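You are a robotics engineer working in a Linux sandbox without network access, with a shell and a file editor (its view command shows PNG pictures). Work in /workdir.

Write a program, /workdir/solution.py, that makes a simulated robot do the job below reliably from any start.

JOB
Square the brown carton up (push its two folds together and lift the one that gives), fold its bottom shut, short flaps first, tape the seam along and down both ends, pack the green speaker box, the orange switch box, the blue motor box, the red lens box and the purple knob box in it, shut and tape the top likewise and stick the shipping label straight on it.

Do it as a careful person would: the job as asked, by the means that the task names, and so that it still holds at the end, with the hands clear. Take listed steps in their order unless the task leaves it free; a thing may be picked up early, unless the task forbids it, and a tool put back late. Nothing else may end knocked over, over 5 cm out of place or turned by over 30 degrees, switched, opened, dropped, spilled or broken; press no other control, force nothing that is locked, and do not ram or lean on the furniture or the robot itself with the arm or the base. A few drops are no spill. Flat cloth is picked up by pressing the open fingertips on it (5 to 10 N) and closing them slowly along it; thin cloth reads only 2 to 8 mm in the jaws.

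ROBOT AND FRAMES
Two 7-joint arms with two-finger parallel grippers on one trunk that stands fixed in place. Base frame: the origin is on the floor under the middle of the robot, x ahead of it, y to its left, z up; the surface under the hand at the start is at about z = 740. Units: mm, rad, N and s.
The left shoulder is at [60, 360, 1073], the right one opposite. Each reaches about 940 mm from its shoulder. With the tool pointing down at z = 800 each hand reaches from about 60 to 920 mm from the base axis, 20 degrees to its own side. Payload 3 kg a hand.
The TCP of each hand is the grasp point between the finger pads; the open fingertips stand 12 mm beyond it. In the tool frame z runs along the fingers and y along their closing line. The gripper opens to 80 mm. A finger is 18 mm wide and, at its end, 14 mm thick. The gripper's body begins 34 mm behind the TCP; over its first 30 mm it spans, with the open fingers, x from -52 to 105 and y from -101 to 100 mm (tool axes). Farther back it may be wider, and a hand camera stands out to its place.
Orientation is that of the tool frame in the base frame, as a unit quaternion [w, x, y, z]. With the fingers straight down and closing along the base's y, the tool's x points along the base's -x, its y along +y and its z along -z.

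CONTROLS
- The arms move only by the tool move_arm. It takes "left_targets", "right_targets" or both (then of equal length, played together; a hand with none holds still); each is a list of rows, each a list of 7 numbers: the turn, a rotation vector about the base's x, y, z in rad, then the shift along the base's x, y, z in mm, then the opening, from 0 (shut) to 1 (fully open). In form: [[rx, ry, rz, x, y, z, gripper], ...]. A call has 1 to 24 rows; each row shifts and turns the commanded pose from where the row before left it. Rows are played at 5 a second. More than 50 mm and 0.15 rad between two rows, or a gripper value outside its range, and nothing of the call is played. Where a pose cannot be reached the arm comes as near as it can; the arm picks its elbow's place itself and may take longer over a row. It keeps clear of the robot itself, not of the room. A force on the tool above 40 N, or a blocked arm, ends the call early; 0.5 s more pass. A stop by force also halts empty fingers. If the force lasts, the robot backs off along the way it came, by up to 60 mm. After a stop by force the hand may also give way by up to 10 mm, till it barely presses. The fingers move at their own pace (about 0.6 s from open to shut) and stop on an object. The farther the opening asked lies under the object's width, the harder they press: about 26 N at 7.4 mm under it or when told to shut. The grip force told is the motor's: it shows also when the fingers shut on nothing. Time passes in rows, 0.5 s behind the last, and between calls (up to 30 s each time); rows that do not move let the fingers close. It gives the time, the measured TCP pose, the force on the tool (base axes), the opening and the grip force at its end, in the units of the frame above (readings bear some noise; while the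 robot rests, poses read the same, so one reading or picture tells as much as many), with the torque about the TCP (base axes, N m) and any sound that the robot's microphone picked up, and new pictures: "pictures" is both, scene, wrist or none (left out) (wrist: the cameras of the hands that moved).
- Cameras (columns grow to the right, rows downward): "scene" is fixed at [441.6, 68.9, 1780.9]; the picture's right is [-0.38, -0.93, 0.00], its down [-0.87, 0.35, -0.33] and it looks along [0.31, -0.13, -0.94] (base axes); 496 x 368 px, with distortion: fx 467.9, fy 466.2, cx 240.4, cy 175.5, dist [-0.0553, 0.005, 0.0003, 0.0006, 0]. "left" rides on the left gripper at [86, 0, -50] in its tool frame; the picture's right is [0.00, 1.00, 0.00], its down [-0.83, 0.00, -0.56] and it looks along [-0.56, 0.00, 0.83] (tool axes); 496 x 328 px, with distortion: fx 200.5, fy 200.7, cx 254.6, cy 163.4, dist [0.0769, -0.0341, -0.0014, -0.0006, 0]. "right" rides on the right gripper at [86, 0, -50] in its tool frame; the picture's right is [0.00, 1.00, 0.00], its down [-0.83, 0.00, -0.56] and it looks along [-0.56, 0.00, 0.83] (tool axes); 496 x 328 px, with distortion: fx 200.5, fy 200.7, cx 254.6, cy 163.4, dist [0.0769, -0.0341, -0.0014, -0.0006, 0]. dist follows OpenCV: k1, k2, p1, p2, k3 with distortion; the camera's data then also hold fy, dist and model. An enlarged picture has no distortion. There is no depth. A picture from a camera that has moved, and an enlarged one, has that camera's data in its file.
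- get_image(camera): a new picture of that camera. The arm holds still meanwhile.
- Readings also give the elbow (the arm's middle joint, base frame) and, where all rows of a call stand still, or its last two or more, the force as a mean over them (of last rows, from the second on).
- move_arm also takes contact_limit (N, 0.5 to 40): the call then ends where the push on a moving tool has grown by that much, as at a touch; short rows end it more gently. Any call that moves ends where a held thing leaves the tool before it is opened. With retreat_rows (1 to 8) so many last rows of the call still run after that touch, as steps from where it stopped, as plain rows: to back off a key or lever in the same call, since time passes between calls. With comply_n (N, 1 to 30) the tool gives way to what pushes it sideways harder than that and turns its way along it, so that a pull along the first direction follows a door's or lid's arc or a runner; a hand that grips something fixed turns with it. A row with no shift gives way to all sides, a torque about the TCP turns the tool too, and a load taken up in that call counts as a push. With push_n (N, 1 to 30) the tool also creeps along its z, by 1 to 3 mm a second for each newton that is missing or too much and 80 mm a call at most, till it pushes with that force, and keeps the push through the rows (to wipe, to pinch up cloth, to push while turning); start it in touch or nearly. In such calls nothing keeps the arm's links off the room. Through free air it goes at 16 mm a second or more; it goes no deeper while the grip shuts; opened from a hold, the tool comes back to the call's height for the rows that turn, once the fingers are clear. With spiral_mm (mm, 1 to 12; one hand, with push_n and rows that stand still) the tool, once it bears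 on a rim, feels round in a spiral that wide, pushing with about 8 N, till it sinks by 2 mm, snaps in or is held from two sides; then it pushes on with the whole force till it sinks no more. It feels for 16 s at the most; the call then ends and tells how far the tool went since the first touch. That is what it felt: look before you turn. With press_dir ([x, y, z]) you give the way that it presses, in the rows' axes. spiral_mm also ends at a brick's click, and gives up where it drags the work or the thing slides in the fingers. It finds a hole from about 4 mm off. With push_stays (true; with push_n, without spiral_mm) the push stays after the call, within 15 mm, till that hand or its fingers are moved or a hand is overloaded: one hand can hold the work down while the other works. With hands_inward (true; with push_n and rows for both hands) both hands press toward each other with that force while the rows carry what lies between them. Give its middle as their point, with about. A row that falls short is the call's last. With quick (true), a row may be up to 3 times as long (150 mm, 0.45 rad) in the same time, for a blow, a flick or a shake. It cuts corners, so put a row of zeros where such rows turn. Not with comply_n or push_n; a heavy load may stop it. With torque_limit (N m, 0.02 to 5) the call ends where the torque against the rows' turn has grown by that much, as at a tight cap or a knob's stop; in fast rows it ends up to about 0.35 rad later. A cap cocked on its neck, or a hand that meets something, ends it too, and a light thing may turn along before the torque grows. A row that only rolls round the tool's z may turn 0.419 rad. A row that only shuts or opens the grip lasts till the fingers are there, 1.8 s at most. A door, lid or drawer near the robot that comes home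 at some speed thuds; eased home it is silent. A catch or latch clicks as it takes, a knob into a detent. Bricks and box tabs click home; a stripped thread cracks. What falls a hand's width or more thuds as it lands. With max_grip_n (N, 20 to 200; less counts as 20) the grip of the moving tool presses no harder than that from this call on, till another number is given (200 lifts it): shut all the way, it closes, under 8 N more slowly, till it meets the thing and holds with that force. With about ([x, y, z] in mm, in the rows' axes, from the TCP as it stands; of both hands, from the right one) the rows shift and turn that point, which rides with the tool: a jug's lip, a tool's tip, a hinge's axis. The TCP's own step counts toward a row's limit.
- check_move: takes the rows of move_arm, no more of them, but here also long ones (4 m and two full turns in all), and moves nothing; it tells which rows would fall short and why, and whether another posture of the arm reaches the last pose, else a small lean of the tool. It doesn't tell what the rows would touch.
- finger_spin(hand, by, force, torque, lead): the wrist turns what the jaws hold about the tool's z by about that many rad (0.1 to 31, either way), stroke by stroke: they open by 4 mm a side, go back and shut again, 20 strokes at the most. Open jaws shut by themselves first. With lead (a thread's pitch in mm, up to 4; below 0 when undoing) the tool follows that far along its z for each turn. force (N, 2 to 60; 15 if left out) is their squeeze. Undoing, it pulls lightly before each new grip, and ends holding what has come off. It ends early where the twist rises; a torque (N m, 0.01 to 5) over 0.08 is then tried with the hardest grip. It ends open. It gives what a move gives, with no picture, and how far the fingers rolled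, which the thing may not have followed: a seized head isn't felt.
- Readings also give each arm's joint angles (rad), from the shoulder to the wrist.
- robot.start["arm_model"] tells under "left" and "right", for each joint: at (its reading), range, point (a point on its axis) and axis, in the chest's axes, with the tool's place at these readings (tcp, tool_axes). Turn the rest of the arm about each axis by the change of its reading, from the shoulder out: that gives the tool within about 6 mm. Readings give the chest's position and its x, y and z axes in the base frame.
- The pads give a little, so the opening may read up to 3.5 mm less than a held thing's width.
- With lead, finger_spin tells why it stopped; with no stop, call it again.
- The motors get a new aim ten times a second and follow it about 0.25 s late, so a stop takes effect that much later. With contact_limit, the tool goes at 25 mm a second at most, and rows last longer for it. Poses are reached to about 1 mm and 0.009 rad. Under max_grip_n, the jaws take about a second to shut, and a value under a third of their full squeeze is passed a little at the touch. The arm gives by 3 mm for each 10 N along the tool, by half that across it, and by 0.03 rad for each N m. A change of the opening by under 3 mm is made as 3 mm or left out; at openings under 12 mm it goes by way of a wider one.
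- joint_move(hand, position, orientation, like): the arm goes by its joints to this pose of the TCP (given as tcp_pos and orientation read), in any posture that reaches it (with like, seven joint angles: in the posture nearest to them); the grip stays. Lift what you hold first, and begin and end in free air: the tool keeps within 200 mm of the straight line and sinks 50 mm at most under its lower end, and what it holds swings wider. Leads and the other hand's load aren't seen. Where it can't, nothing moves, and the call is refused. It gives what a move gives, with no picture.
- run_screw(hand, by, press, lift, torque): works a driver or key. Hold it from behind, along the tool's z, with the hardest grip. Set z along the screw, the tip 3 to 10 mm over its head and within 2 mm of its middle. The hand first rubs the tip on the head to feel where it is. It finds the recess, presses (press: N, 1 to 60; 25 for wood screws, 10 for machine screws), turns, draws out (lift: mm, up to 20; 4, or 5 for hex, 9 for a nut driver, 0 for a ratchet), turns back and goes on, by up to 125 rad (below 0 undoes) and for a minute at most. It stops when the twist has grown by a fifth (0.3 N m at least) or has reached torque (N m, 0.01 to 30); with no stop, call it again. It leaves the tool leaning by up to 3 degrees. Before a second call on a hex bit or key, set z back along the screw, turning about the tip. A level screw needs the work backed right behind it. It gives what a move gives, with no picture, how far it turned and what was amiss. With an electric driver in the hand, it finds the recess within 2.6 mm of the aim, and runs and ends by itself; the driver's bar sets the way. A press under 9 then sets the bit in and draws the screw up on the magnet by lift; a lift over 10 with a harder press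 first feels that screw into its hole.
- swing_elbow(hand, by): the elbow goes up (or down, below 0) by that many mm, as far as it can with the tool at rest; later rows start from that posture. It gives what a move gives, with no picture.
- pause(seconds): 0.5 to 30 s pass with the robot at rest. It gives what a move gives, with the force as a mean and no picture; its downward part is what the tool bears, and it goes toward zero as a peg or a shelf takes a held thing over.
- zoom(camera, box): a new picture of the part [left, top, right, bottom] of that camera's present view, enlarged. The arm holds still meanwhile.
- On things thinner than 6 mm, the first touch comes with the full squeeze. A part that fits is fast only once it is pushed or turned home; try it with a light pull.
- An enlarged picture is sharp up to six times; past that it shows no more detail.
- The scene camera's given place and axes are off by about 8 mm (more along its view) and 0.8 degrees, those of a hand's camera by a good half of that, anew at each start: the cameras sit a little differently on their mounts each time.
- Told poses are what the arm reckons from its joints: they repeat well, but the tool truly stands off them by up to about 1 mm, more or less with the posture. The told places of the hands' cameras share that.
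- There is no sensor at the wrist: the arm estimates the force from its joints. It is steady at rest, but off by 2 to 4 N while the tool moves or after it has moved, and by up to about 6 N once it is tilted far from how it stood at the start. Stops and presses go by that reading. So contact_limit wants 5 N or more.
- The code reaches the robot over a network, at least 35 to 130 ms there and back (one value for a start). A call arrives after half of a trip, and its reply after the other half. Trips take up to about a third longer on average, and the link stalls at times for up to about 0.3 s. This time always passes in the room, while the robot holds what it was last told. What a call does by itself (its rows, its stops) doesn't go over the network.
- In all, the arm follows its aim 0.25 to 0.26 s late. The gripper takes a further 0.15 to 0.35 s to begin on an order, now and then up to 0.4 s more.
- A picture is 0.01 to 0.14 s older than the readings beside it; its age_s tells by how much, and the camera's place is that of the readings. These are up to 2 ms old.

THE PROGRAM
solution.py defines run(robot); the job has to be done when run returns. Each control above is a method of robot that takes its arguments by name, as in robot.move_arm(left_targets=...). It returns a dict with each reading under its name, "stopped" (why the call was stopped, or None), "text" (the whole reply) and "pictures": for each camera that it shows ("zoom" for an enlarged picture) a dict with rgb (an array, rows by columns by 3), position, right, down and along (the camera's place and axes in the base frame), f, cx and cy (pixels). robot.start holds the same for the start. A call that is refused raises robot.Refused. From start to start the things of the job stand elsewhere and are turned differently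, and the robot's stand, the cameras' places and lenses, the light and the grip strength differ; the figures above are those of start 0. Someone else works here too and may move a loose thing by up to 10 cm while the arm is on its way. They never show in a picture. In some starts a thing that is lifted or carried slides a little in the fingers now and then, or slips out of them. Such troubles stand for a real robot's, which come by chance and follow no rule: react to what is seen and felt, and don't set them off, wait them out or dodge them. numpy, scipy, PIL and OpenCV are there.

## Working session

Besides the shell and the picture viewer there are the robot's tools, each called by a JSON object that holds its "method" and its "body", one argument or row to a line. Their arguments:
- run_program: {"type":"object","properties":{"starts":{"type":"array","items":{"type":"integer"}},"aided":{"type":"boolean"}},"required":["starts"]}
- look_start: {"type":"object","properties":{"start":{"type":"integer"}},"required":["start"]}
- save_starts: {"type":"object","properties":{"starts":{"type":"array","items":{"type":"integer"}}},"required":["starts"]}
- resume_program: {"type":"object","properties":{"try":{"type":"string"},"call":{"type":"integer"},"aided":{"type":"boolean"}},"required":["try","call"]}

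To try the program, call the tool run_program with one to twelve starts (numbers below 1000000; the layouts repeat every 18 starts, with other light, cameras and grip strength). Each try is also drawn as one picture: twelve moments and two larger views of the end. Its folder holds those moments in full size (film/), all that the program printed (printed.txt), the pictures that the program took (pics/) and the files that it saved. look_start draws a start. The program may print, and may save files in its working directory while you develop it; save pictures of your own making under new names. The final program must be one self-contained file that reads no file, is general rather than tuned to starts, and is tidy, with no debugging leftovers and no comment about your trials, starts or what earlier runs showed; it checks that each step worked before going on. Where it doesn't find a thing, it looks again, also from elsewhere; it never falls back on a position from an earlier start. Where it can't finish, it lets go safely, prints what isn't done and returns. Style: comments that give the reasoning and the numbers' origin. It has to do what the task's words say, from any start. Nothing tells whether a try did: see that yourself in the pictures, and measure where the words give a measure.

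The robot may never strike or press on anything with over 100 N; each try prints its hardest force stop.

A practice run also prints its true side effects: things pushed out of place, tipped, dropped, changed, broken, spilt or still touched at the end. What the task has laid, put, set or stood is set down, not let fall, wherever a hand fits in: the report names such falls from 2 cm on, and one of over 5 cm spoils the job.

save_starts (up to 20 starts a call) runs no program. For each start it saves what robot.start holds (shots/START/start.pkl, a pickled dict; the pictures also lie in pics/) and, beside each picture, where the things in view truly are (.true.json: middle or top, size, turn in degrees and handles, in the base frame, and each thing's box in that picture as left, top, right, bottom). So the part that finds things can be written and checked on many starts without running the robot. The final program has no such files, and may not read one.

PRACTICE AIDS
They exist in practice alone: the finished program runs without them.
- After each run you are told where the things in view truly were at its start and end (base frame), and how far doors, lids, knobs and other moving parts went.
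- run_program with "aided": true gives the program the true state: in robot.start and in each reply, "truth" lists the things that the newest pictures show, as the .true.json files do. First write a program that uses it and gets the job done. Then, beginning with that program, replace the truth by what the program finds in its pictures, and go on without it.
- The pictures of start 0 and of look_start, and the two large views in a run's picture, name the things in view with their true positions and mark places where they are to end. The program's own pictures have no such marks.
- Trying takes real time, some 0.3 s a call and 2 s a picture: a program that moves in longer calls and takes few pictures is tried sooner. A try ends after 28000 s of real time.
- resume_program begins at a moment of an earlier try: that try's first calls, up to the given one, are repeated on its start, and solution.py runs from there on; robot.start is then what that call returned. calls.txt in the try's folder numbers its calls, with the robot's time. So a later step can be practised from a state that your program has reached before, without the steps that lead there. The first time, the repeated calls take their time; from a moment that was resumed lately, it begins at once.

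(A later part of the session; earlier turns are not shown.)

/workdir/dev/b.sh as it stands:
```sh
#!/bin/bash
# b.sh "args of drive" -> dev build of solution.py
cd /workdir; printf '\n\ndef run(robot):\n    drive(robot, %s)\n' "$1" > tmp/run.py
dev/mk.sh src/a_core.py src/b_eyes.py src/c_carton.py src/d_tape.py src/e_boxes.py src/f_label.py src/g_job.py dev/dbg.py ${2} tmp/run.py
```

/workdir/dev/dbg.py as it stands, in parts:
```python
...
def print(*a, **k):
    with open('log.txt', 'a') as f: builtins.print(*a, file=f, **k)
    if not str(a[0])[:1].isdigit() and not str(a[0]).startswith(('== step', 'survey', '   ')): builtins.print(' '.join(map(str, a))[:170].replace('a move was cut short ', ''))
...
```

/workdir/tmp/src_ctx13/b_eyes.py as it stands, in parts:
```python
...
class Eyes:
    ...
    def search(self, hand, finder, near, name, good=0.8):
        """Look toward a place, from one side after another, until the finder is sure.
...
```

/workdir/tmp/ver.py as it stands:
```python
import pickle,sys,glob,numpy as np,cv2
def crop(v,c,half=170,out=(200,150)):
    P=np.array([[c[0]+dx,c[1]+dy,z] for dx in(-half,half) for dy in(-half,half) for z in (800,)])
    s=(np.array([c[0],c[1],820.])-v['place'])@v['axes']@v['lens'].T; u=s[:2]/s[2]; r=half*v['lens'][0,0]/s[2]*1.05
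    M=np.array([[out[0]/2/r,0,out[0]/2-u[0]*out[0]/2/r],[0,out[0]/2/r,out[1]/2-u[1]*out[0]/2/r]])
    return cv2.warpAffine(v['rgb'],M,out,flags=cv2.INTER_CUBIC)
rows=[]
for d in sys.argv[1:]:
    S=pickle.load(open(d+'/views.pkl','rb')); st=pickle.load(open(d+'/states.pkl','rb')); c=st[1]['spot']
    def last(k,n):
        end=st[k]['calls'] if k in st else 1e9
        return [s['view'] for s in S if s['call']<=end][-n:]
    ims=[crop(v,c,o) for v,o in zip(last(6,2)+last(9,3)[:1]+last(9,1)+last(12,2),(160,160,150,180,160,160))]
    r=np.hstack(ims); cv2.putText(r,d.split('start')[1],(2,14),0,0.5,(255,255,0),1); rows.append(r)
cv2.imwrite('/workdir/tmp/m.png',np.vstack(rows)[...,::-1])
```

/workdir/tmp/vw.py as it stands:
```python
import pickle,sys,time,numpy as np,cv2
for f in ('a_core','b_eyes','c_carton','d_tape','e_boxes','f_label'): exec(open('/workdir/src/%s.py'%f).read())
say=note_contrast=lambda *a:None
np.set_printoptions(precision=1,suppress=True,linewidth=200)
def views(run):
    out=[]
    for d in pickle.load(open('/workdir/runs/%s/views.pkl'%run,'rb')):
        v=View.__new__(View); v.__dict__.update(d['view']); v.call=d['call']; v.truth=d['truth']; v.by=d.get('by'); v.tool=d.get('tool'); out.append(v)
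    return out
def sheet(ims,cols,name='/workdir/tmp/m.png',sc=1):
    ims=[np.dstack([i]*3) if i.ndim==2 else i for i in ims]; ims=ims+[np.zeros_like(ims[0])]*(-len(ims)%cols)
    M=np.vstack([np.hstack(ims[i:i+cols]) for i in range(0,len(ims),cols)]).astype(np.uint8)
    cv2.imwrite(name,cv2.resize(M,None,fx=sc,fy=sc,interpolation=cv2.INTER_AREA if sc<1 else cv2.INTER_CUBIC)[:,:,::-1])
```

```bash
cd /workdir && cat runs/086_start5011/log.txt | cut -c1-200; grep -h " fallen " runs/07[1-9]_*/log.txt runs/08[05]*/log.txt | grep -v "gripped" | sed 's/L \[[^]]*\] R \[[^]]*\]//' | python3 -c "
import sys,re
for l in sys.stdin:
    m=re.search(r'\[([^]]*)\] ([0-9.]+)',l); v=[float(x) for x in m.group(1).split()]
    if not(abs(v[3]%360-360*(v[3]%360>180))<22 and abs(v[4])<8 and abs(v[5])<20) and float(m.group(2))>0.5 and not(880<v[0]<895 and v[2]>830): print(' '.join('%.0f'%x for x in v),end=' | ')
"
```

```text
12 fallen L [ 0.  -0.5 -0.3] R [ 1.7 -1.4  1. ]  3 [ 885.6 -249.   843.3  166.3   22.6   21.6] 0.80 [ 886.  -249.   844.   165.5   21.5   21.5]
18 fallen gun gripped L [-1.3 -0.6  0.8] R [1.8 2.4 4. ]  23.3
22 slid L [-0.7 -0.2  0.8] R [ 0.3 -1.2  0.4] 
32 fallen L [-1.8 -0.4  0.8] R [-0.3 -0.8  1. ]  3 [ 683.7 -486.7  767.2  354.9   -0.2   -0.2] 0.83 [ 683.  -486.   769.    -5.5   -0.     0. ]
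back [ 683. -486.   -6.] [ 686.4 -486.1   -6. ]
722 -425 765 105 -1 3 | 671 -434 768 96 -1 2 | 701 -342 908 131 48 90 | 654 -453 766 78 -1 0 | 685 -434 766 101 -1 1 | 795 -442 768 142 -21 90 | 687 -449 766 91 -1 2 | 756 -468 767 98 -1 1 | 715 -347 906 146 49 90 | 750 -419 765 114 -1 0 | 715 -433 767 101 -2 1 | 642 -486 766 52 -1 -4 | 798 -385 771 124 -1 -1 | 712 -424 771 102 -1 3 | 692 -436 769 103 -1 1 | 681 -448 768 81 -1 3 | 682 -349 766 122 -1 1 | 665 -338 767 120 -1 2 | 640 -469 765 64 -2 -1 | 667 -360 769 114 -0 4 | 666 -460 768 82 -1 1 | 707 -433 768 94 -2 2 | 659 -468 766 61 -2 -2 | 709 -429 767 98 -1 2 | 707 -437 768 96 -1 2 | 650 -492 768 54 -0 -2 | 682 -458 764 74 -1 1 | 812 -375 764 129 -0 1 | 
```

```bash
cd /workdir; cat > tmp/s5.py <<'EOF'
import glob,re
n=0;L=[]
for f in sorted(glob.glob('runs/07[1469]_*/log.txt')+glob.glob('runs/08[05]_*/log.txt')):
    t=open(f).read().split('\n'); n+=1
    for i,l in enumerate(t):
        if l.startswith('   !') and 'held thing' in l and 'right hand' in l:
            pos=re.search(r'\[([^]]*)\]',t[i+2]).group(1)
            prev=[x for x in t[:i] if x[:1].isdigit()][-1]
            nxt=[x for x in t[i:i+12] if ' fallen L' in x]
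            L.append((f.split('/')[1],pos,' '.join(prev.split()[:3]),l.split()[1],l.split()[5],re.search(r'\] +\d \[([^]]*)\]',nxt[0]).group(1) if nxt else ''))
print(n,len(L))
for l in L: print(l[0][4:],'|',' '.join('%.0f'%float(x) for x in l[1].split()),'|',l[2],'->',l[3],'row',l[4],'|',' '.join('%.0f'%float(x) for x in l[5].split()))
EOF
python3 tmp/s5.py
```

```text
70 38
start1005 | 686 -383 827 | 358 gun gripped -> 361 row 24 | 722 -425 765 105 -1 3
start1005 | 632 -554 804 | 839 gun gripped -> 842 row 5 | 614 -579 766 10 -0 0
start1005 | 642 -534 805 | 887 gun gripped -> 890 row 6 | 590 -581 768 15 0 1
start1028 | 706 -190 960 | 821 label left -> 822 row 4 | 
start1032 | 614 -488 805 | 345 gun gripped -> 348 row 6 | 570 -527 768 15 -0 3
start1032 | 658 -386 828 | 697 gun gripped -> 700 row 23 | 671 -434 768 96 -1 2
start1032 | 657 -373 893 | 933 lifted L -> 935 row 20 | 701 -342 908 131 48 90
start2017 | 620 -461 804 | 277 gun gripped -> 280 row 6 | 556 -494 768 18 0 1
start2017 | 671 -385 804 | 343 gun gripped -> 346 row 16 | 654 -453 766 78 -1 0
start2017 | 663 -386 826 | 532 gun gripped -> 535 row 22 | 685 -434 766 101 -1 1
start2017 | 663 -374 900 | 599 gun gripped -> 603 row 12 | 795 -442 768 142 -21 90
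start2017 | 683 -384 808 | 974 gun gripped -> 977 row 18 | 687 -449 766 91 -1 2
start2033 | 684 -372 900 | 630 gun gripped -> 634 row 13 | 715 -347 906 146 49 90
start3009 | 663 -382 849 | 246 lifted L -> 249 row 5 | 750 -419 765 114 -1 0
start3011 | 698 -560 805 | 790 gun gripped -> 791 row 4 | 648 -563 768 1 -1 4
start3015 | 691 -384 816 | 341 gun gripped -> 344 row 20 | 715 -433 767 101 -2 1
start3015 | 683 -423 805 | 815 gun gripped -> 818 row 12 | 642 -486 766 52 -1 -4
start4017 | 679 -379 883 | 319 gun gripped -> 323 row 11 | 798 -385 771 124 -1 -1
start4017 | 701 -379 808 | 781 lifted L -> 785 row 9 | 712 -424 771 102 -1 3
start4017 | 665 -512 804 | 875 gun gripped -> 876 row 4 | 620 -513 772 1 -0 1
start4017 | 628 -512 805 | 948 gun gripped -> 951 row 5 | 608 -526 772 10 -0 3
start4026 | 662 -385 828 | 319 gun gripped -> 322 row 22 | 692 -436 769 103 -1 1
start4027 | 680 -425 804 | 452 lifted L -> 456 row 16 | 681 -448 768 81 -1 3
start4028 | 658 -379 826 | 224 in hand -> 227 row 5 | 682 -349 766 122 -1 1
start4028 | 658 -424 804 | 446 in hand -> 449 row 15 | 665 -338 767 120 -1 2
start4028 | 638 -448 805 | 961 lifted L -> 965 row 19 | 640 -469 765 64 -2 -1
start4026 | 658 -432 804 | 339 in hand -> 342 row 16 | 667 -360 769 114 -0 4
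start4028 | 655 -432 803 | 355 lifted L -> 359 row 16 | 666 -460 768 82 -1 1
start5008 | 697 -377 811 | 235 gun gripped -> 238 row 20 | 707 -433 768 94 -2 2
start5008 | 688 -406 804 | 302 gun gripped -> 305 row 14 | 659 -468 766 61 -2 -2
start5011 | 786 -297 901 | 728 in hand -> 729 row 5 | 835 -230 824 152 20 199
start5012 | 694 -402 804 | 747 lifted L -> 751 row 13 | 709 -429 767 98 -1 2
start5014 | 702 -620 806 | 252 lifted L -> 257 row 3 | 632 -635 769 9 0 -1
start5014 | 701 -619 804 | 779 gun gripped -> 782 row 1 | 650 -626 768 2 -0 -3
start5015 | 690 -410 804 | 357 lifted L -> 361 row 13 | 707 -437 768 96 -1 2
start5020 | 652 -512 804 | 266 lifted L -> 270 row 21 | 650 -492 768 54 -0 -2
start5021 | 694 -393 805 | 244 gun gripped -> 247 row 16 | 682 -458 764 74 -1 1
start5021 | 679 -371 885 | 311 gun gripped -> 315 row 10 | 812 -375 764 129 -0 1
```

```bash
cd /workdir && cat src/f_label.py; grep -n -A3 "label" runs/071_start1028/log.txt | tail -30 | cut -c1-200; grep -h "Drawing back" runs/07[469]_*/log.txt runs/085_*/log.txt | sed 's/row [0-9]*/row N/; s/the \(green\|orange\|blue\|red\|purple\) box/the X box/' | cut -c1-130 | sort | uniq -c | sort -rn
```

```text
# ---------------------------------------------------------------- the label

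# The label's measures, and the height at which the feeder offers it.
LABEL_LENGTH, LABEL_WIDTH, LABEL_THICKNESS, LABEL_LEVEL = 114.0, 76.0, 0.2, TABLE + 75
# Its near third overhangs the feeder; the jaws take 17 mm of that.
LABEL_PANEL, LABEL_PINCH = LABEL_LENGTH / 3, 17.0
# It goes lengthwise on the near long flap, as the board shows, and is pressed at these places along it.
LABEL_FAR, LABEL_PRESSES = -36.5, (48, 24, 0, -24, -48)


def label_shape(numbers, z=LABEL_LEVEL):
    return posed([block((-LABEL_LENGTH / 2, LABEL_LENGTH / 2), (-LABEL_WIDTH / 2, LABEL_WIDTH / 2), (z,))], *numbers)


def find_label(view, z=LABEL_LEVEL):
    """The pale oblong of the label's size at that height: x, y and the bearing of its length."""
    paleness, best = cv2.GaussianBlur(view.rgb.min(axis=2), (3, 3), 0.7), (None, 0.0)
    for threshold in range(70, 230, 15):
        for blob in blobs((paleness > threshold) & view.known, 250):
            hull = cv2.convexHull(blob)
            (x, y), sides, yaw = cv2.minAreaRect(view.on_level(hull[:, 0], z)[:, :2].astype(np.float32))
            if abs(max(sides) - LABEL_LENGTH) < 10 and abs(min(sides) - LABEL_WIDTH) < 8 and x < 1100 and -700 < y < 150:
                guess = vec(x, y, wrap(yaw + 90 * (sides[1] > sides[0]), 180))
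                found, share = fit([view], [filled(view, [hull])], lambda numbers: label_shape(numbers, z), guess, (1,))
                # Of the thresholds that fit, the one that gives the truest size.
                share -= (abs(max(sides) - LABEL_LENGTH) + abs(min(sides) - LABEL_WIDTH)) / 100
                best = best_of([best, (found, share)])
    return best


def label_axes(ahead, pitch):
    """Fingers ahead and pitch degrees down, one above the other."""
    return tool(ahead * cosd(pitch) - EZ * sind(pitch), np.cross(ahead, EZ))


def take_label(arms, label):
    """Pinch the label's end, which overhangs the feeder. The hand's body keeps the fingers from lying
    flatter than 36 degrees, so the lower pad first bends that end up until it lies flat on the pad.
    It goes on the end's own arc: pushed along, the label would buckle and wedge between the jaws."""
    ahead = heading(label[2])
    axes = label_axes(ahead, 36)
    bend = level(label, LABEL_LEVEL) - ahead * (LABEL_LENGTH / 2 - LABEL_PANEL)

    def pose(angle, grip, back=0, up=0):
        end = bend + (EZ * sind(angle) - ahead * cosd(angle)) * LABEL_PANEL
        return placed(end - ahead * back + EZ * up, axes, vec(0, 40 * grip, 12 - LABEL_PINCH), grip)

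    arms.home("right")
    arms.posture("right", *pose(0, 0.5, 70, 120)[:2], (-0.65, 1.05, 0.85, 1.6, -2.25, 0.55, 0.1))
    arms.one("right", pose(-5, 0.5, 35))
    arms.one("right", *[pose(angle, 0.5) for angle in (-5, 0, 9, 18, 27, 34)], step=5); say(arms, 'label bent', lab(arms, 'right'))
    arms.one("right", *[pose(34, grip) for grip in (0.4, 0.3, 0.2, 0.1, 0) for _ in range(3)]); say(arms, 'label pinched', arms.width('right'), lab(arms, 'right'))
    arms.one("right", pose(34, 0, 3, 10), pose(34, 0, 10, 40), pose(34, 0, 30, 90), step=8)
    arms.one("right", pose(34, 0, 60, 180)); say(arms, 'label lifted', arms.width('right'), lab(arms, 'right'))


def press_label(arms, carton, alongs, lean=10, grip=0.4):
    """Press the edge of the left fingertips on the label with about 8 N, at one place after another."""
    def pose(along, up):
        return placed(carton.at(along, LABEL_FAR, SHUT_END + up), upright(carton.along, -lean), vec(9, 0, 12), grip)

    if arms.aim["left"][0][2] > pose(0, 60)[0][2]:
        arms.one("left", pose(70, 120), pose(alongs[0], 15))
    for along in alongs:
        arms.one("left", pose(along, 10), pose(along, -6), step=5); say(arms, 'label pressed', lab(arms), arms.width('left'))
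        if along != alongs[-1]:
            arms.one("left", pose(along, 10))


def stick_label(arms, carton):
    """Set the label's free end on the carton and lay the rest down behind it, then press it on and let go."""
    def holder(up):
        # The free end sticks at its first touch, so the fingertips sink on an arc about it, as far off as the label hangs.
        pitch = np.interp(up, (16, 72), (50, 36))
        reach = np.sqrt(np.interp(up, (16, 72), (91, 96)) ** 2 - min(up, 72) ** 2)
        point = carton.at(LABEL_LENGTH / 2 - reach, LABEL_FAR, SHUT_END + 2 + up)
        return placed(point, label_axes(carton.along, pitch), vec(0, 0, 12), 0)

    halfway = vec(700, -280, 1020), label_axes(heading(20), 75)
    arms.one("right", halfway, step=30, swing=0.1)
    arms.posture("right", *halfway, (-0.65, 0.4, 0.85, 1.95, -0.35, 0.75, -1.6))
    arms.one("right", holder(170), holder(85), step=30, swing=0.1); say(arms, 'label over', lab(arms, 'left'))
    arms.one("right", *map(holder, range(72, 15, -8)), step=5); say(arms, 'label down', lab(arms, 'left'))
    # The left hand leans far out of the right one's way. Further along, its camera would meet the carton.
    press_label(arms, carton, (38, 18), 45, 0)
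    arms.set_grip("right", arms.width("right") / 80 + 0.1); say(arms, 'label let go', lab(arms))
    point = arms.aim["right"][0]
    arms.one("right", (point - carton.along * 12 + EZ * 4, None), (point - carton.along * 35 + EZ * 4, None), step=4); say(arms, 'label left', lab(arms))
    arms.shift("right", EZ * 80 - carton.along * 110)
    arms.shift("left", EZ * 20)
    press_label(arms, carton, LABEL_PRESSES)
2:survey label [ 911.5 -353.4   10.1] [908.0, -352.0, 815.0] gun [ 600.3 -588.1   16.8] [ 599. -586.   16.] flat [738.6 -64.8 -93.8] {'green': array([707.2, 217.8,  16.9]), 'orange': array([720.5, 319
3-== step 1 from call 17 t 11.4
4-23 search L [0.4 1.2 0.2] R [-0.7  0.8 -0.9]  purple box (array([833.5, 213.3,  83.3,  75. ,  50. ,  34. ]), 1.0)
5-23 purple L [0.4 1.2 0.2] R [-0.7  0.8 -0.9]  [833.5 213.3  83.3] [834. 213. 757. -97.   0.] [-36.2 135.2   0. ]
--
176:793 search L [-0.7 -0.4 -1.4] R [-0.1  1.1 -0.9]  label (array([ 910.3, -352.3,   10.2]), 0.9899385070800781)
177:793 label L [-0.7 -0.4 -1.4] R [-0.1  1.1 -0.9]  [ 910.3 -352.3   10.2] [ 908. -352.  815.  -80.    0.]
178:800 label pinched L [-1.3 -1.8 -0.6] R [ 0.8  2.7 -2.7]  19.8 [ 910. -351.  835.  -80.    8.]
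179:803 label lifted L [-0.1 -0.1 -0.7] R [ 0.4  2.  -2.2]  19.8 [ 851. -362. 1015.  -80.    9.]
180-805 glance L [ 0.3 -1.   0.4] R [ 0.1  1.7 -2.7]  [660.3  -8.1 113.8  90.   78.9  89.2  86.6] 0.96 Bbf=90 Btf=89 fbf=90 ftf=89 lbf=89 ltf=89 lw=88 rbf=89 rtf=89 | [659.  -6. 792.] [728.  28.] yaw 
181:809 label over L [0.  0.2 0.4] R [-0.3  2.8  2.9]  [615.   5. 942.  25.   7.]
182:811 label down L [-0.5  0.2  0.8] R [0.2 1.6 2.8]  [626. -18. 870.  25.   6.]
183:814 label pressed L [-1.1 -1.8  8.5] R [-1.4  6.1 -1.9]  [626. -21. 859.  25.  42.] 0.0
184:817 label pressed L [-4.4  0.1  8. ] R [ 0.7  3.5 -1.2]  [627. -22. 859.  25.  46.] 0.0
185:819 label let go L [-4.3 -0.2  7.7] R [ 0.2  3.6 -1.5]  [627. -22. 859.  25.  46.]
186:821 label left L [ 2.  -4.6  9.2] R [-4.3  7.   2.1]  [637. -47. 859.  25.  33.]
187-   ! 822 stopped in row 4 (right hand): the held thing left the tool; the commanded pose is now the measured one []
188-      left [619.8  -3.1 860.3] F [-0.7 -0.5  1.6] T [-0.2 -0.2  0.1] q 0.25 0.59 0.38 1.94 1.62 0.23 -2.18
189-      right [ 706.  -190.4  959.9] F [-0.9  3.   0.7] T [-0.3 -0.2  0.1] q -0.74 1.08 1.2 1.53 -0.3 1.23 -3.21
--
193:840 label pressed L [-1.9  0.   4.9] R [ 1.1  0.9 -1. ]  [ 686. -156.  787.   25.  125.] 31.6
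194:843 label pressed L [-1.9  0.5  5.9] R [-0.4  1.4 -0.8]  [ 686. -156.  787.   26.  125.] 31.6
195:846 label pressed L [-2.9  2.5  5.1] R [ 0.5  2.7 -1.2]  [ 686. -156.  787.   26.  125.] 31.6
196:849 label pressed L [-2.5  0.1  4.3] R [-0.2  1.4 -0.9]  [ 686. -156.  787.   26.  125.] 31.6
197:852 label pressed L [-1.9  1.8  5.6] R [-0.7 -0.9 -1.3]  [ 685. -156.  787.   26.  125.] 31.6
198-860 see L [ 0.6  1.5 -0.8] R [ 1.7 -0.9 -2.3]  0 [661.   -6.4 114.3  90.   79.4  82.2  80.8] 0.88 Bbf=90 Btf=89 fbf=90 ftf=88 lbf=89 ltf=89 lw=88 rbf=89 rtf=89 | [659.   -6.5 792. ] [728.  27.] ya
199-860 end L [ 0.6  1.5 -0.8] R [ 1.7 -0.9 -2.3]  None 0.0 [ 685. -156.  787.   26.  125.]
200:TROUBLE 860 Trouble('the label is not seen to lie flat and straight') [('put_label', 1807), ('must', 1449)]
     28 Drawing back: a move was cut short (stopped in row N (right hand): the held thing left the tool; the commanded pose is now the mea
     14 Drawing back: the X box has moved
     13 Drawing back: a move was cut short (stopped in row N (left hand): the held thing left the tool; the commanded pose is now the meas
     10 Drawing back: there is no room to put the boxes aside
      5 Drawing back: the tape gun is not to be seen
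      4 Drawing back: the carton has moved
      3 Drawing back: the X box lay under the carton's flaps
      3 Drawing back: something in the carton is in the box's way
      3 Drawing back: a move was cut short (out of reach)
      2 Drawing back: a move was cut short (stopped in row N (right hand): the force on the tool passed its limit at 42 N (the readings ar
      2 Drawing back: a move was cut short (stopped in row N (left hand): the force on the tool passed its limit at 40 N (the readings are
      2 Drawing back: a move was cut short (stopped in row N (left hand): the force on the tool changed by as much as was asked; the comma
      1 Drawing back: the tape gun is not where it was
      1 Drawing back: the tape gun has slid in the fingers
      1 Drawing back: the fingers missed the X box
      1 Drawing back: a move was cut short (stopped in row N (right hand): the force on the tool changed by as much as was asked; the comm
```

```bash
cd /workdir && python3 tmp/p5.py 12 2>&1 | tail -3; dev/b.sh "0, 99"; python3 tmp/ver.py runs/085_* >/dev/null 2>&1; python3 tmp/q1.py runs/085_* 2>&1 | tail -14
```

```text
== step 10 tape its top 150 calls t 1273
== step 11 stick the label on 41 calls t 1364
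press_label:67 clear 22 (37,23) | l mar 0.83(q6) sig 0.113 err 0 ey 271 low 910 [ 0.33  0.54  0.31  2.    1.77  0.26 -2.28]
5017 T [24, 23, 22, 22, 21, 22, 22, 22, 22, 22] ['-5.5', '-5.5', '-7', '-2.5']
5017 T [25, 24, 23, 23, 22, 23, 23, 22, 22, 21] ['-4', '-4', '-4', '-4']
5019 B [28, 28, 27, 28, 27, 26, 26, 26, 26, 24] ['-7', '-7', '-7', '-2.5']
5019 B [28, 28, 25, 27, 25, 25, 26, 25, 25, 23] ['-7', '-8.5', '-7', '-4']
5019 T [25, 25, 23, 24, 21, 21, 22, 23, 24, 24] ['-8.5', '-7', '-7', '-4']
5019 T [26, 26, 22, 23, 23, 22, 23, 23, 23, 22] ['-5.5', '-5.5', '-5.5', '-4']
5020 B [26, 26, 26, 25, 26, 25, 26, 26, 26, 20] ['-8.5', '-8.5', '-8.5', '0.5']
5020 B [25, 25, 24, 25, 25, 24, 24, 25, 25, 22] ['-7', '-7', '-7', '-5.5!']
5020 T [23, 24, 23, 23, 23, 23, 23, 23, 24, 24] ['-8.5', '-7', '-7', '-1']
5020 T [25, 24, 24, 23, 23, 22, 23, 22, 23, 23] ['-5.5', '-5.5', '-7', '-5.5!']
5021 B [28, 28, 25, 25, 26, 26, 25, 25, 25, 23] ['-5.5', '-5.5', '-7', '-5.5']
5021 B [27, 26, 25, 25, 25, 24, 24, 23, 23, 23] ['-5.5', '-5.5', '-7', '-7']
5021 T [26, 24, 24, 23, 22, 22, 22, 22, 22, 23] ['-5.5', '-4', '-4', '-8.5']
5021 T [26, 25, 24, 25, 22, 22, 22, 22, 22, 22] ['-5.5', '-4', '-4', '-8.5']
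```

View /workdir/tmp/m.png

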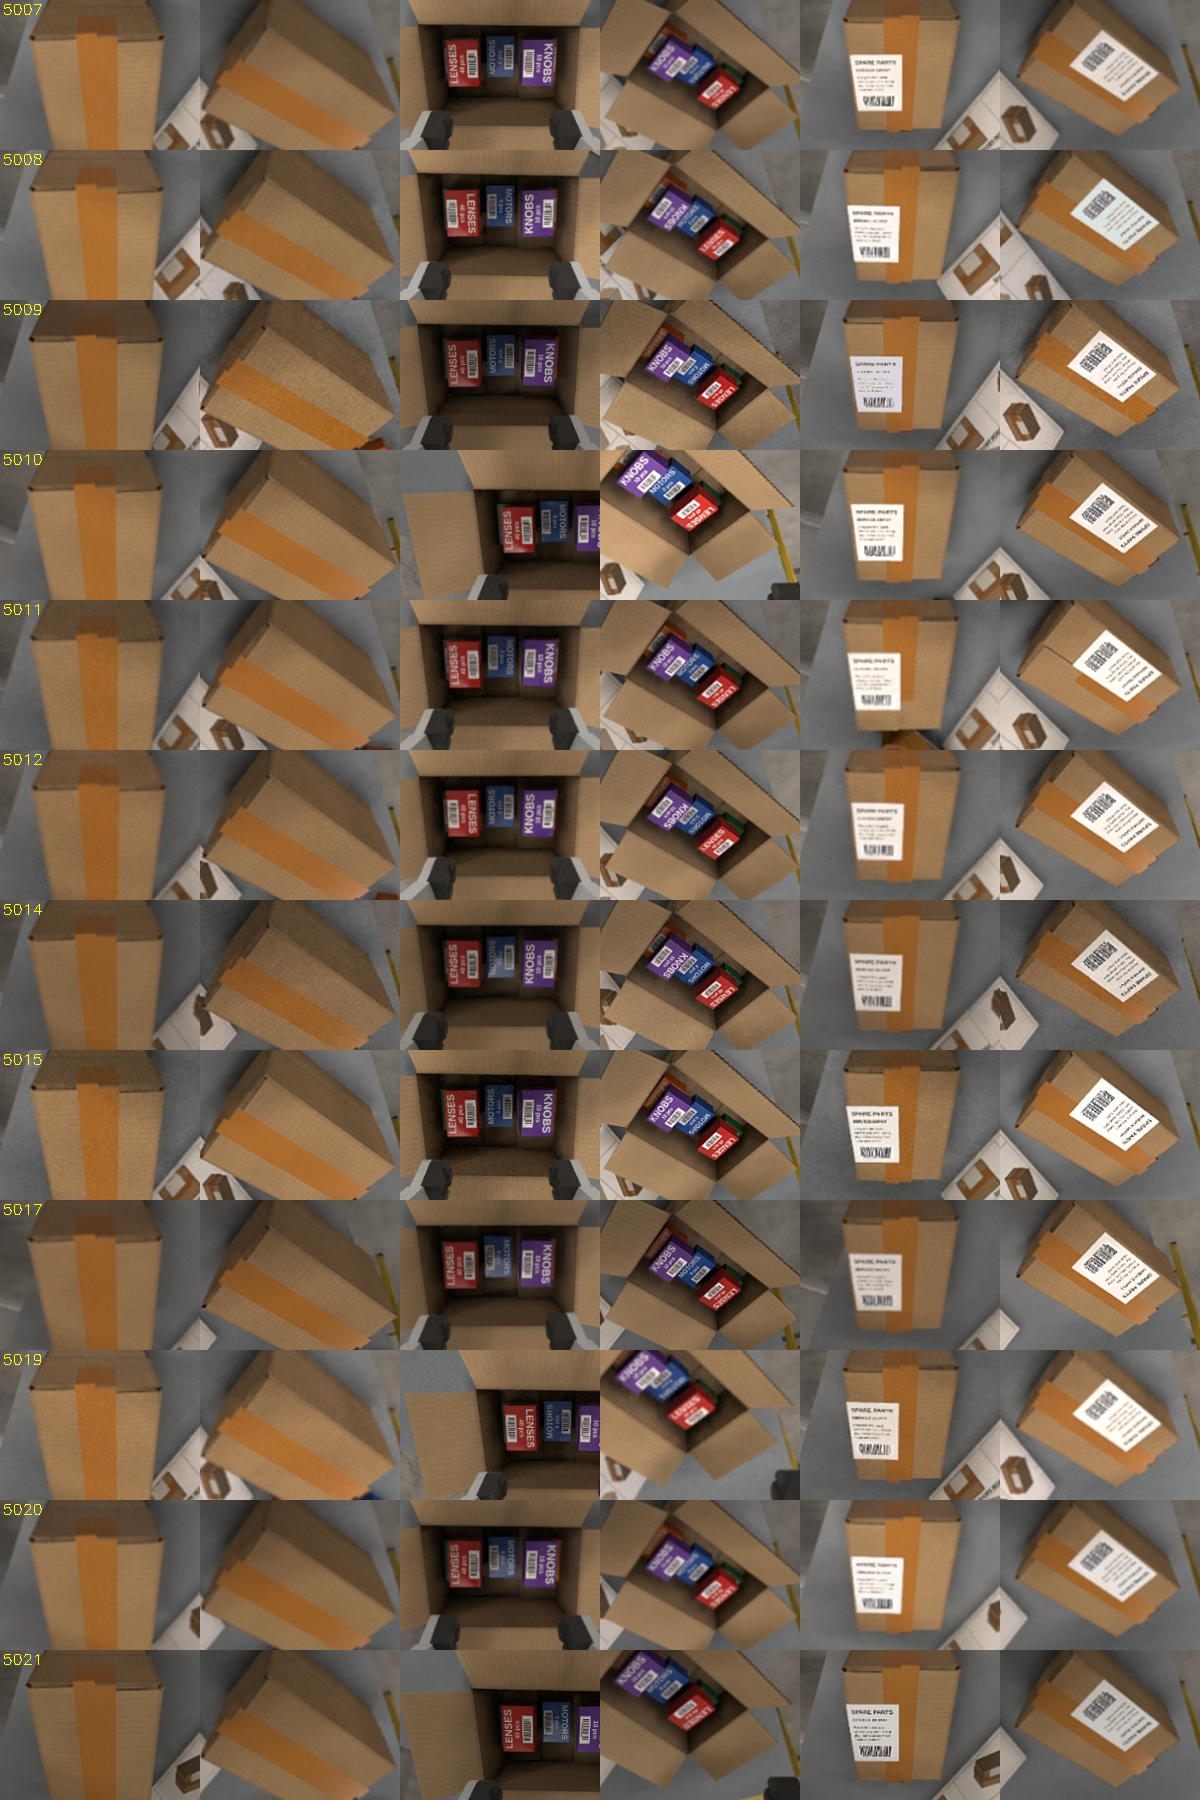

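{"method": "run_program", "body": {
  "starts": [6012,6013,6014,6016,6019,6020,6021,6022,6024,6026,6027,6029]
}}

```text
start 6012: the program ran to its end; ended at 1716 s after 925 calls; force stops 0; side effects: none; picture: runs/087_start6012/film.png
truly, at the start (base frame, mm): brown carton middle [664.0, -163.0, 742.0], turned -75.0 degrees; green speaker box middle [774.0, 307.0, 757.0], turned 7.0 degrees; brown carton inside top [621.0, -174.0, 818.0], turned -75.0 degrees; orange switch box middle [644.0, 31.0, 757.0], turned 52.0 degrees; blue motor box middle [907.0, 166.0, 757.0], turned -106.0 degrees; red lens box middle [731.0, 175.0, 757.0], turned 62.0 degrees; purple knob box middle [832.0, 66.0, 757.0], turned 175.0 degrees; shipping label middle [943.0, -450.0, 815.0], turned -88.0 degrees; brown carton front bottom flap middle [578.0, -185.0, 742.0], turned to 0.0 degrees (shut 90.0, open 0.0); brown carton left bottom flap middle [573.0, -150.0, 748.0], turned to 0.0 degrees (shut 90.0, open 0.0); brown carton back bottom flap middle [617.0, -330.0, 751.0], turned to 0.0 degrees (shut 90.0, open 0.0); brown carton left wall middle [655.0, -129.0, 748.0], turned to 2.0 degrees (shut 90.0, open 0.0); brown carton back wall middle [702.0, -307.0, 751.0], turned to 178.0 degrees (shut 90.0, open 0.0); brown carton left top flap middle [737.0, -107.0, 748.0], turned to 0.0 degrees (shut 90.0, open 0.0); brown carton front top flap middle [750.0, -140.0, 742.0], turned to 0.0 degrees (shut 90.0, open 0.0); brown carton back top flap middle [788.0, -285.0, 751.0], turned to 0.0 degrees (shut 90.0, open 0.0)
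truly, at the end (base frame, mm): brown carton middle [730.0, 28.0, 792.0], turned -66.0 degrees; shipping label middle [627.0, -23.0, 845.0], turned 24.0 degrees; brown carton right top flap middle [690.0, -73.0, 839.0], turned to 89.7 degrees (shut 90.0, open 0.0); brown carton left top flap middle [632.0, 63.0, 839.0], turned to 89.7 degrees (shut 90.0, open 0.0); brown carton right wall middle [706.0, -107.0, 792.0], turned to 88.0 degrees (shut 90.0, open 0.0); brown carton left wall middle [616.0, 97.0, 792.0], turned to 88.0 degrees (shut 90.0, open 0.0); brown carton back top flap middle [627.0, -23.0, 843.0], turned to 89.5 degrees (shut 90.0, open 0.0); brown carton front top flap middle [695.0, 13.0, 843.0], turned to 89.5 degrees (shut 90.0, open 0.0); brown carton back wall middle [592.0, -38.0, 792.0], turned to 92.0 degrees (shut 90.0, open 0.0); leaflet middle [1006.0, -157.0, 873.0], turned -87.0 degrees; label feeder middle [969.0, -450.0, 777.0], turned -88.0 degrees; red tape gun middle [740.0, -633.0, 769.0], turned 12.0 degrees
truly, parts that move: brown carton front bottom flap turns from 90 (shut) to 0 (open) degrees: 0 at the start, -0.1 to 90.3 on the way, 90 at the end; brown carton left bottom flap turns from 90 (shut) to 0 (open) degrees: 0 at the start, 0 to 147.7 on the way, 89.7 at the end; brown carton back bottom flap turns from 90 (shut) to 0 (open) degrees: 0 at the start, -2.3 to 90.3 on the way, 90 at the end; brown carton left wall turns from 90 (shut) to 0 (open) degrees: 2 at the start, 2 to 135 on the way, 88 at the end; brown carton back wall turns from 90 (shut) to 0 (open) degrees: 178 at the start, 45 to 178 on the way, 92 at the end; brown carton left top flap turns from 90 (shut) to 0 (open) degrees: 0 at the start, -109.1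 to 107.3 on the way, 89.7 at the end; brown carton front top flap turns from 90 (shut) to 0 (open) degrees: 0 at the start, -91.4 to 89.8 on the way, 89.5 at the end; brown carton back top flap turns from 90 (shut) to 0 (open) degrees: 0 at the start, -90.5 to 89.5 on the way, 89.5 at the end
Drawing back: (out of reach)
DONE []

start 6013: the program ran to its end; ended at 1707 s after 943 calls; force stops 0; side effects: none; picture: runs/087_start6013/film.png
truly, at the start (base frame, mm): brown carton middle [700.0, 15.0, 742.0], turned -90.0 degrees; green speaker box middle [620.0, 202.0, 757.0], turned -87.0 degrees; brown carton inside top [655.0, 15.0, 818.0], turned -90.0 degrees; orange switch box middle [566.0, 315.0, 757.0], turned -7.0 degrees; blue motor box middle [828.0, 326.0, 757.0], turned 119.0 degrees; red lens box middle [712.0, 330.0, 757.0], turned -42.0 degrees; purple knob box middle [797.0, 166.0, 757.0], turned -8.0 degrees; shipping label middle [870.0, -295.0, 815.0], turned -90.0 degrees; brown carton back bottom flap middle [611.0, -135.0, 751.0], turned to 0.0 degrees (shut 90.0, open 0.0); brown carton back wall middle [700.0, -135.0, 751.0], turned to 178.0 degrees (shut 90.0, open 0.0); brown carton front bottom flap middle [611.0, 15.0, 742.0], turned to 0.0 degrees (shut 90.0, open 0.0); brown carton back top flap middle [789.0, -135.0, 751.0], turned to 0.0 degrees (shut 90.0, open 0.0); brown carton left bottom flap middle [615.0, 50.0, 748.0], turned to 0.0 degrees (shut 90.0, open 0.0); brown carton left wall middle [700.0, 50.0, 748.0], turned to 2.0 degrees (shut 90.0, open 0.0); brown carton front top flap middle [789.0, 15.0, 742.0], turned to 0.0 degrees (shut 90.0, open 0.0); brown carton left top flap middle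 [785.0, 50.0, 748.0], turned to 0.0 degrees (shut 90.0, open 0.0)
truly, at the end (base frame, mm): brown carton middle [706.0, 28.0, 792.0], turned -66.0 degrees; shipping label middle [605.0, -22.0, 846.0], turned 23.0 degrees; brown carton right top flap middle [666.0, -73.0, 839.0], turned to 89.7 degrees (shut 90.0, open 0.0); red tape gun middle [678.0, -456.0, 769.0], turned 11.0 degrees; brown carton left top flap middle [608.0, 62.0, 839.0], turned to 89.7 degrees (shut 90.0, open 0.0); brown carton right wall middle [683.0, -108.0, 792.0], turned to 88.0 degrees (shut 90.0, open 0.0); brown carton left wall middle [592.0, 97.0, 792.0], turned to 88.0 degrees (shut 90.0, open 0.0); brown carton back top flap middle [603.0, -24.0, 843.0], turned to 89.5 degrees (shut 90.0, open 0.0); brown carton front top flap middle [672.0, 12.0, 844.0], turned to 89.2 degrees (shut 90.0, open 0.0); label feeder middle [896.0, -295.0, 777.0], turned -90.0 degrees; brown carton back wall middle [568.0, -39.0, 792.0], turned to 92.0 degrees (shut 90.0, open 0.0)
truly, parts that move: brown carton back bottom flap turns from 90 (shut) to 0 (open) degrees: 0 at the start, -2.3 to 90.4 on the way, 90 at the end; brown carton back wall turns from 90 (shut) to 0 (open) degrees: 178 at the start, 45 to 178 on the way, 92 at the end; brown carton front bottom flap turns from 90 (shut) to 0 (open) degrees: 0 at the start, 0 to 90.3 on the way, 90 at the end; brown carton back top flap turns from 90 (shut) to 0 (open) degrees: 0 at the start, -91.7 to 90.3 on the way, 89.5 at the end; brown carton left bottom flap turns from 90 (shut) to 0 (open) degrees: 0 at the start, 0 to 147.7 on the way, 89.7 at the end; brown carton left wall turns from 90 (shut) to 0 (open) degrees: 2 at the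 start, 2 to 135 on the way, 88 at the end; brown carton front top flap turns from 90 (shut) to 0 (open) degrees: 0 at the start, -91.3 to 89.9 on the way, 89.2 at the end; brown carton left top flap turns from 90 (shut) to 0 (open) degrees: 0 at the start, -108.5 to 107 on the way, 89.7 at the end
Drawing back: the green box has moved
DONE []

start 6014: the program ran to its end; ended at 1545 s after 874 calls; force stops 0; side effects: none; picture: runs/087_start6014/film.png
truly, at the start (base frame, mm): brown carton middle [737.0, -64.0, 742.0], turned -94.0 degrees; green speaker box middle [706.0, 217.0, 757.0], turned -163.0 degrees; brown carton inside top [692.0, -61.0, 818.0], turned -94.0 degrees; orange switch box middle [719.0, 319.0, 757.0], turned 108.0 degrees; blue motor box middle [561.0, 273.0, 757.0], turned 92.0 degrees; red lens box middle [591.0, 173.0, 757.0], turned 9.0 degrees; purple knob box middle [834.0, 213.0, 757.0], turned -97.0 degrees; shipping label middle [908.0, -352.0, 815.0], turned -80.0 degrees; brown carton back bottom flap middle [639.0, -208.0, 751.0], turned to 0.0 degrees (shut 90.0, open 0.0); brown carton right bottom flap middle [640.0, -243.0, 744.0], turned to -0.0 degrees (shut 90.0, open 0.0); brown carton back wall middle [727.0, -214.0, 751.0], turned to 178.0 degrees (shut 90.0, open 0.0); brown carton front bottom flap middle [648.0, -58.0, 742.0], turned to 0.0 degrees (shut 90.0, open 0.0); brown carton left bottom flap middle [654.0, -23.0, 748.0], turned to 0.0 degrees (shut 90.0, open 0.0); brown carton back top flap middle [816.0, -219.0, 751.0], turned to 0.0 degrees (shut 90.0, open 0.0); brown carton left wall middle [739.0, -29.0, 748.0], turned to 2.0 degrees (shut 90.0, open 0.0); brown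 carton front top flap middle [826.0, -70.0, 742.0], turned to 0.0 degrees (shut 90.0, open 0.0)
truly, at the end (base frame, mm): brown carton middle [730.0, 27.0, 792.0], turned -66.0 degrees; shipping label middle [629.0, -21.0, 846.0], turned 24.0 degrees; brown carton right top flap middle [689.0, -74.0, 839.0], turned to 89.7 degrees (shut 90.0, open 0.0); brown carton left top flap middle [631.0, 62.0, 839.0], turned to 89.6 degrees (shut 90.0, open 0.0); brown carton right wall middle [706.0, -108.0, 792.0], turned to 88.1 degrees (shut 90.0, open 0.0); brown carton left wall middle [615.0, 96.0, 792.0], turned to 88.1 degrees (shut 90.0, open 0.0); brown carton back top flap middle [626.0, -24.0, 844.0], turned to 89.0 degrees (shut 90.0, open 0.0); brown carton front top flap middle [695.0, 12.0, 844.0], turned to 88.5 degrees (shut 90.0, open 0.0); red tape gun middle [683.0, -544.0, 769.0], turned 17.0 degrees; brown carton back wall middle [591.0, -39.0, 792.0], turned to 91.9 degrees (shut 90.0, open 0.0); label feeder middle [933.0, -347.0, 777.0], turned -80.0 degrees
truly, parts that move: brown carton back bottom flap turns from 90 (shut) to 0 (open) degrees: 0 at the start, -2.3 to 90.3 on the way, 90 at the end; brown carton right bottom flap turns from 90 (shut) to 0 (open) degrees: -0 at the start, -0 to 152.8 on the way, 89.7 at the end; brown carton back wall turns from 90 (shut) to 0 (open) degrees: 178 at the start, 45 to 178 on the way, 91.9 at the end; brown carton front bottom flap turns from 90 (shut) to 0 (open) degrees: 0 at the start, 0 to 90.3 on the way, 90 at the end; brown carton left bottom flap turns from 90 (shut) to 0 (open) degrees: 0 at the start, 0 to 146.1 on the way, 89.7 at the end; brown carton back top flap turns from 90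 (shut) to 0 (open) degrees: 0 at the start, -89.5 to 89 on the way, 89 at the end; brown carton left wall turns from 90 (shut) to 0 (open) degrees: 2 at the start, 2 to 135 on the way, 88.1 at the end; brown carton front top flap turns from 90 (shut) to 0 (open) degrees: 0 at the start, -91.6 to 89.3 on the way, 88.5 at the end
Drawing back: the red box has moved
Drawing back: (stopped in row 12 (right hand): the held thing left the tool; the commanded pose is now the measured one)
DONE []

start 6016: the program ran to its end; ended at 1561 s after 858 calls; force stops 0; side effects: none; picture: runs/087_start6016/film.png
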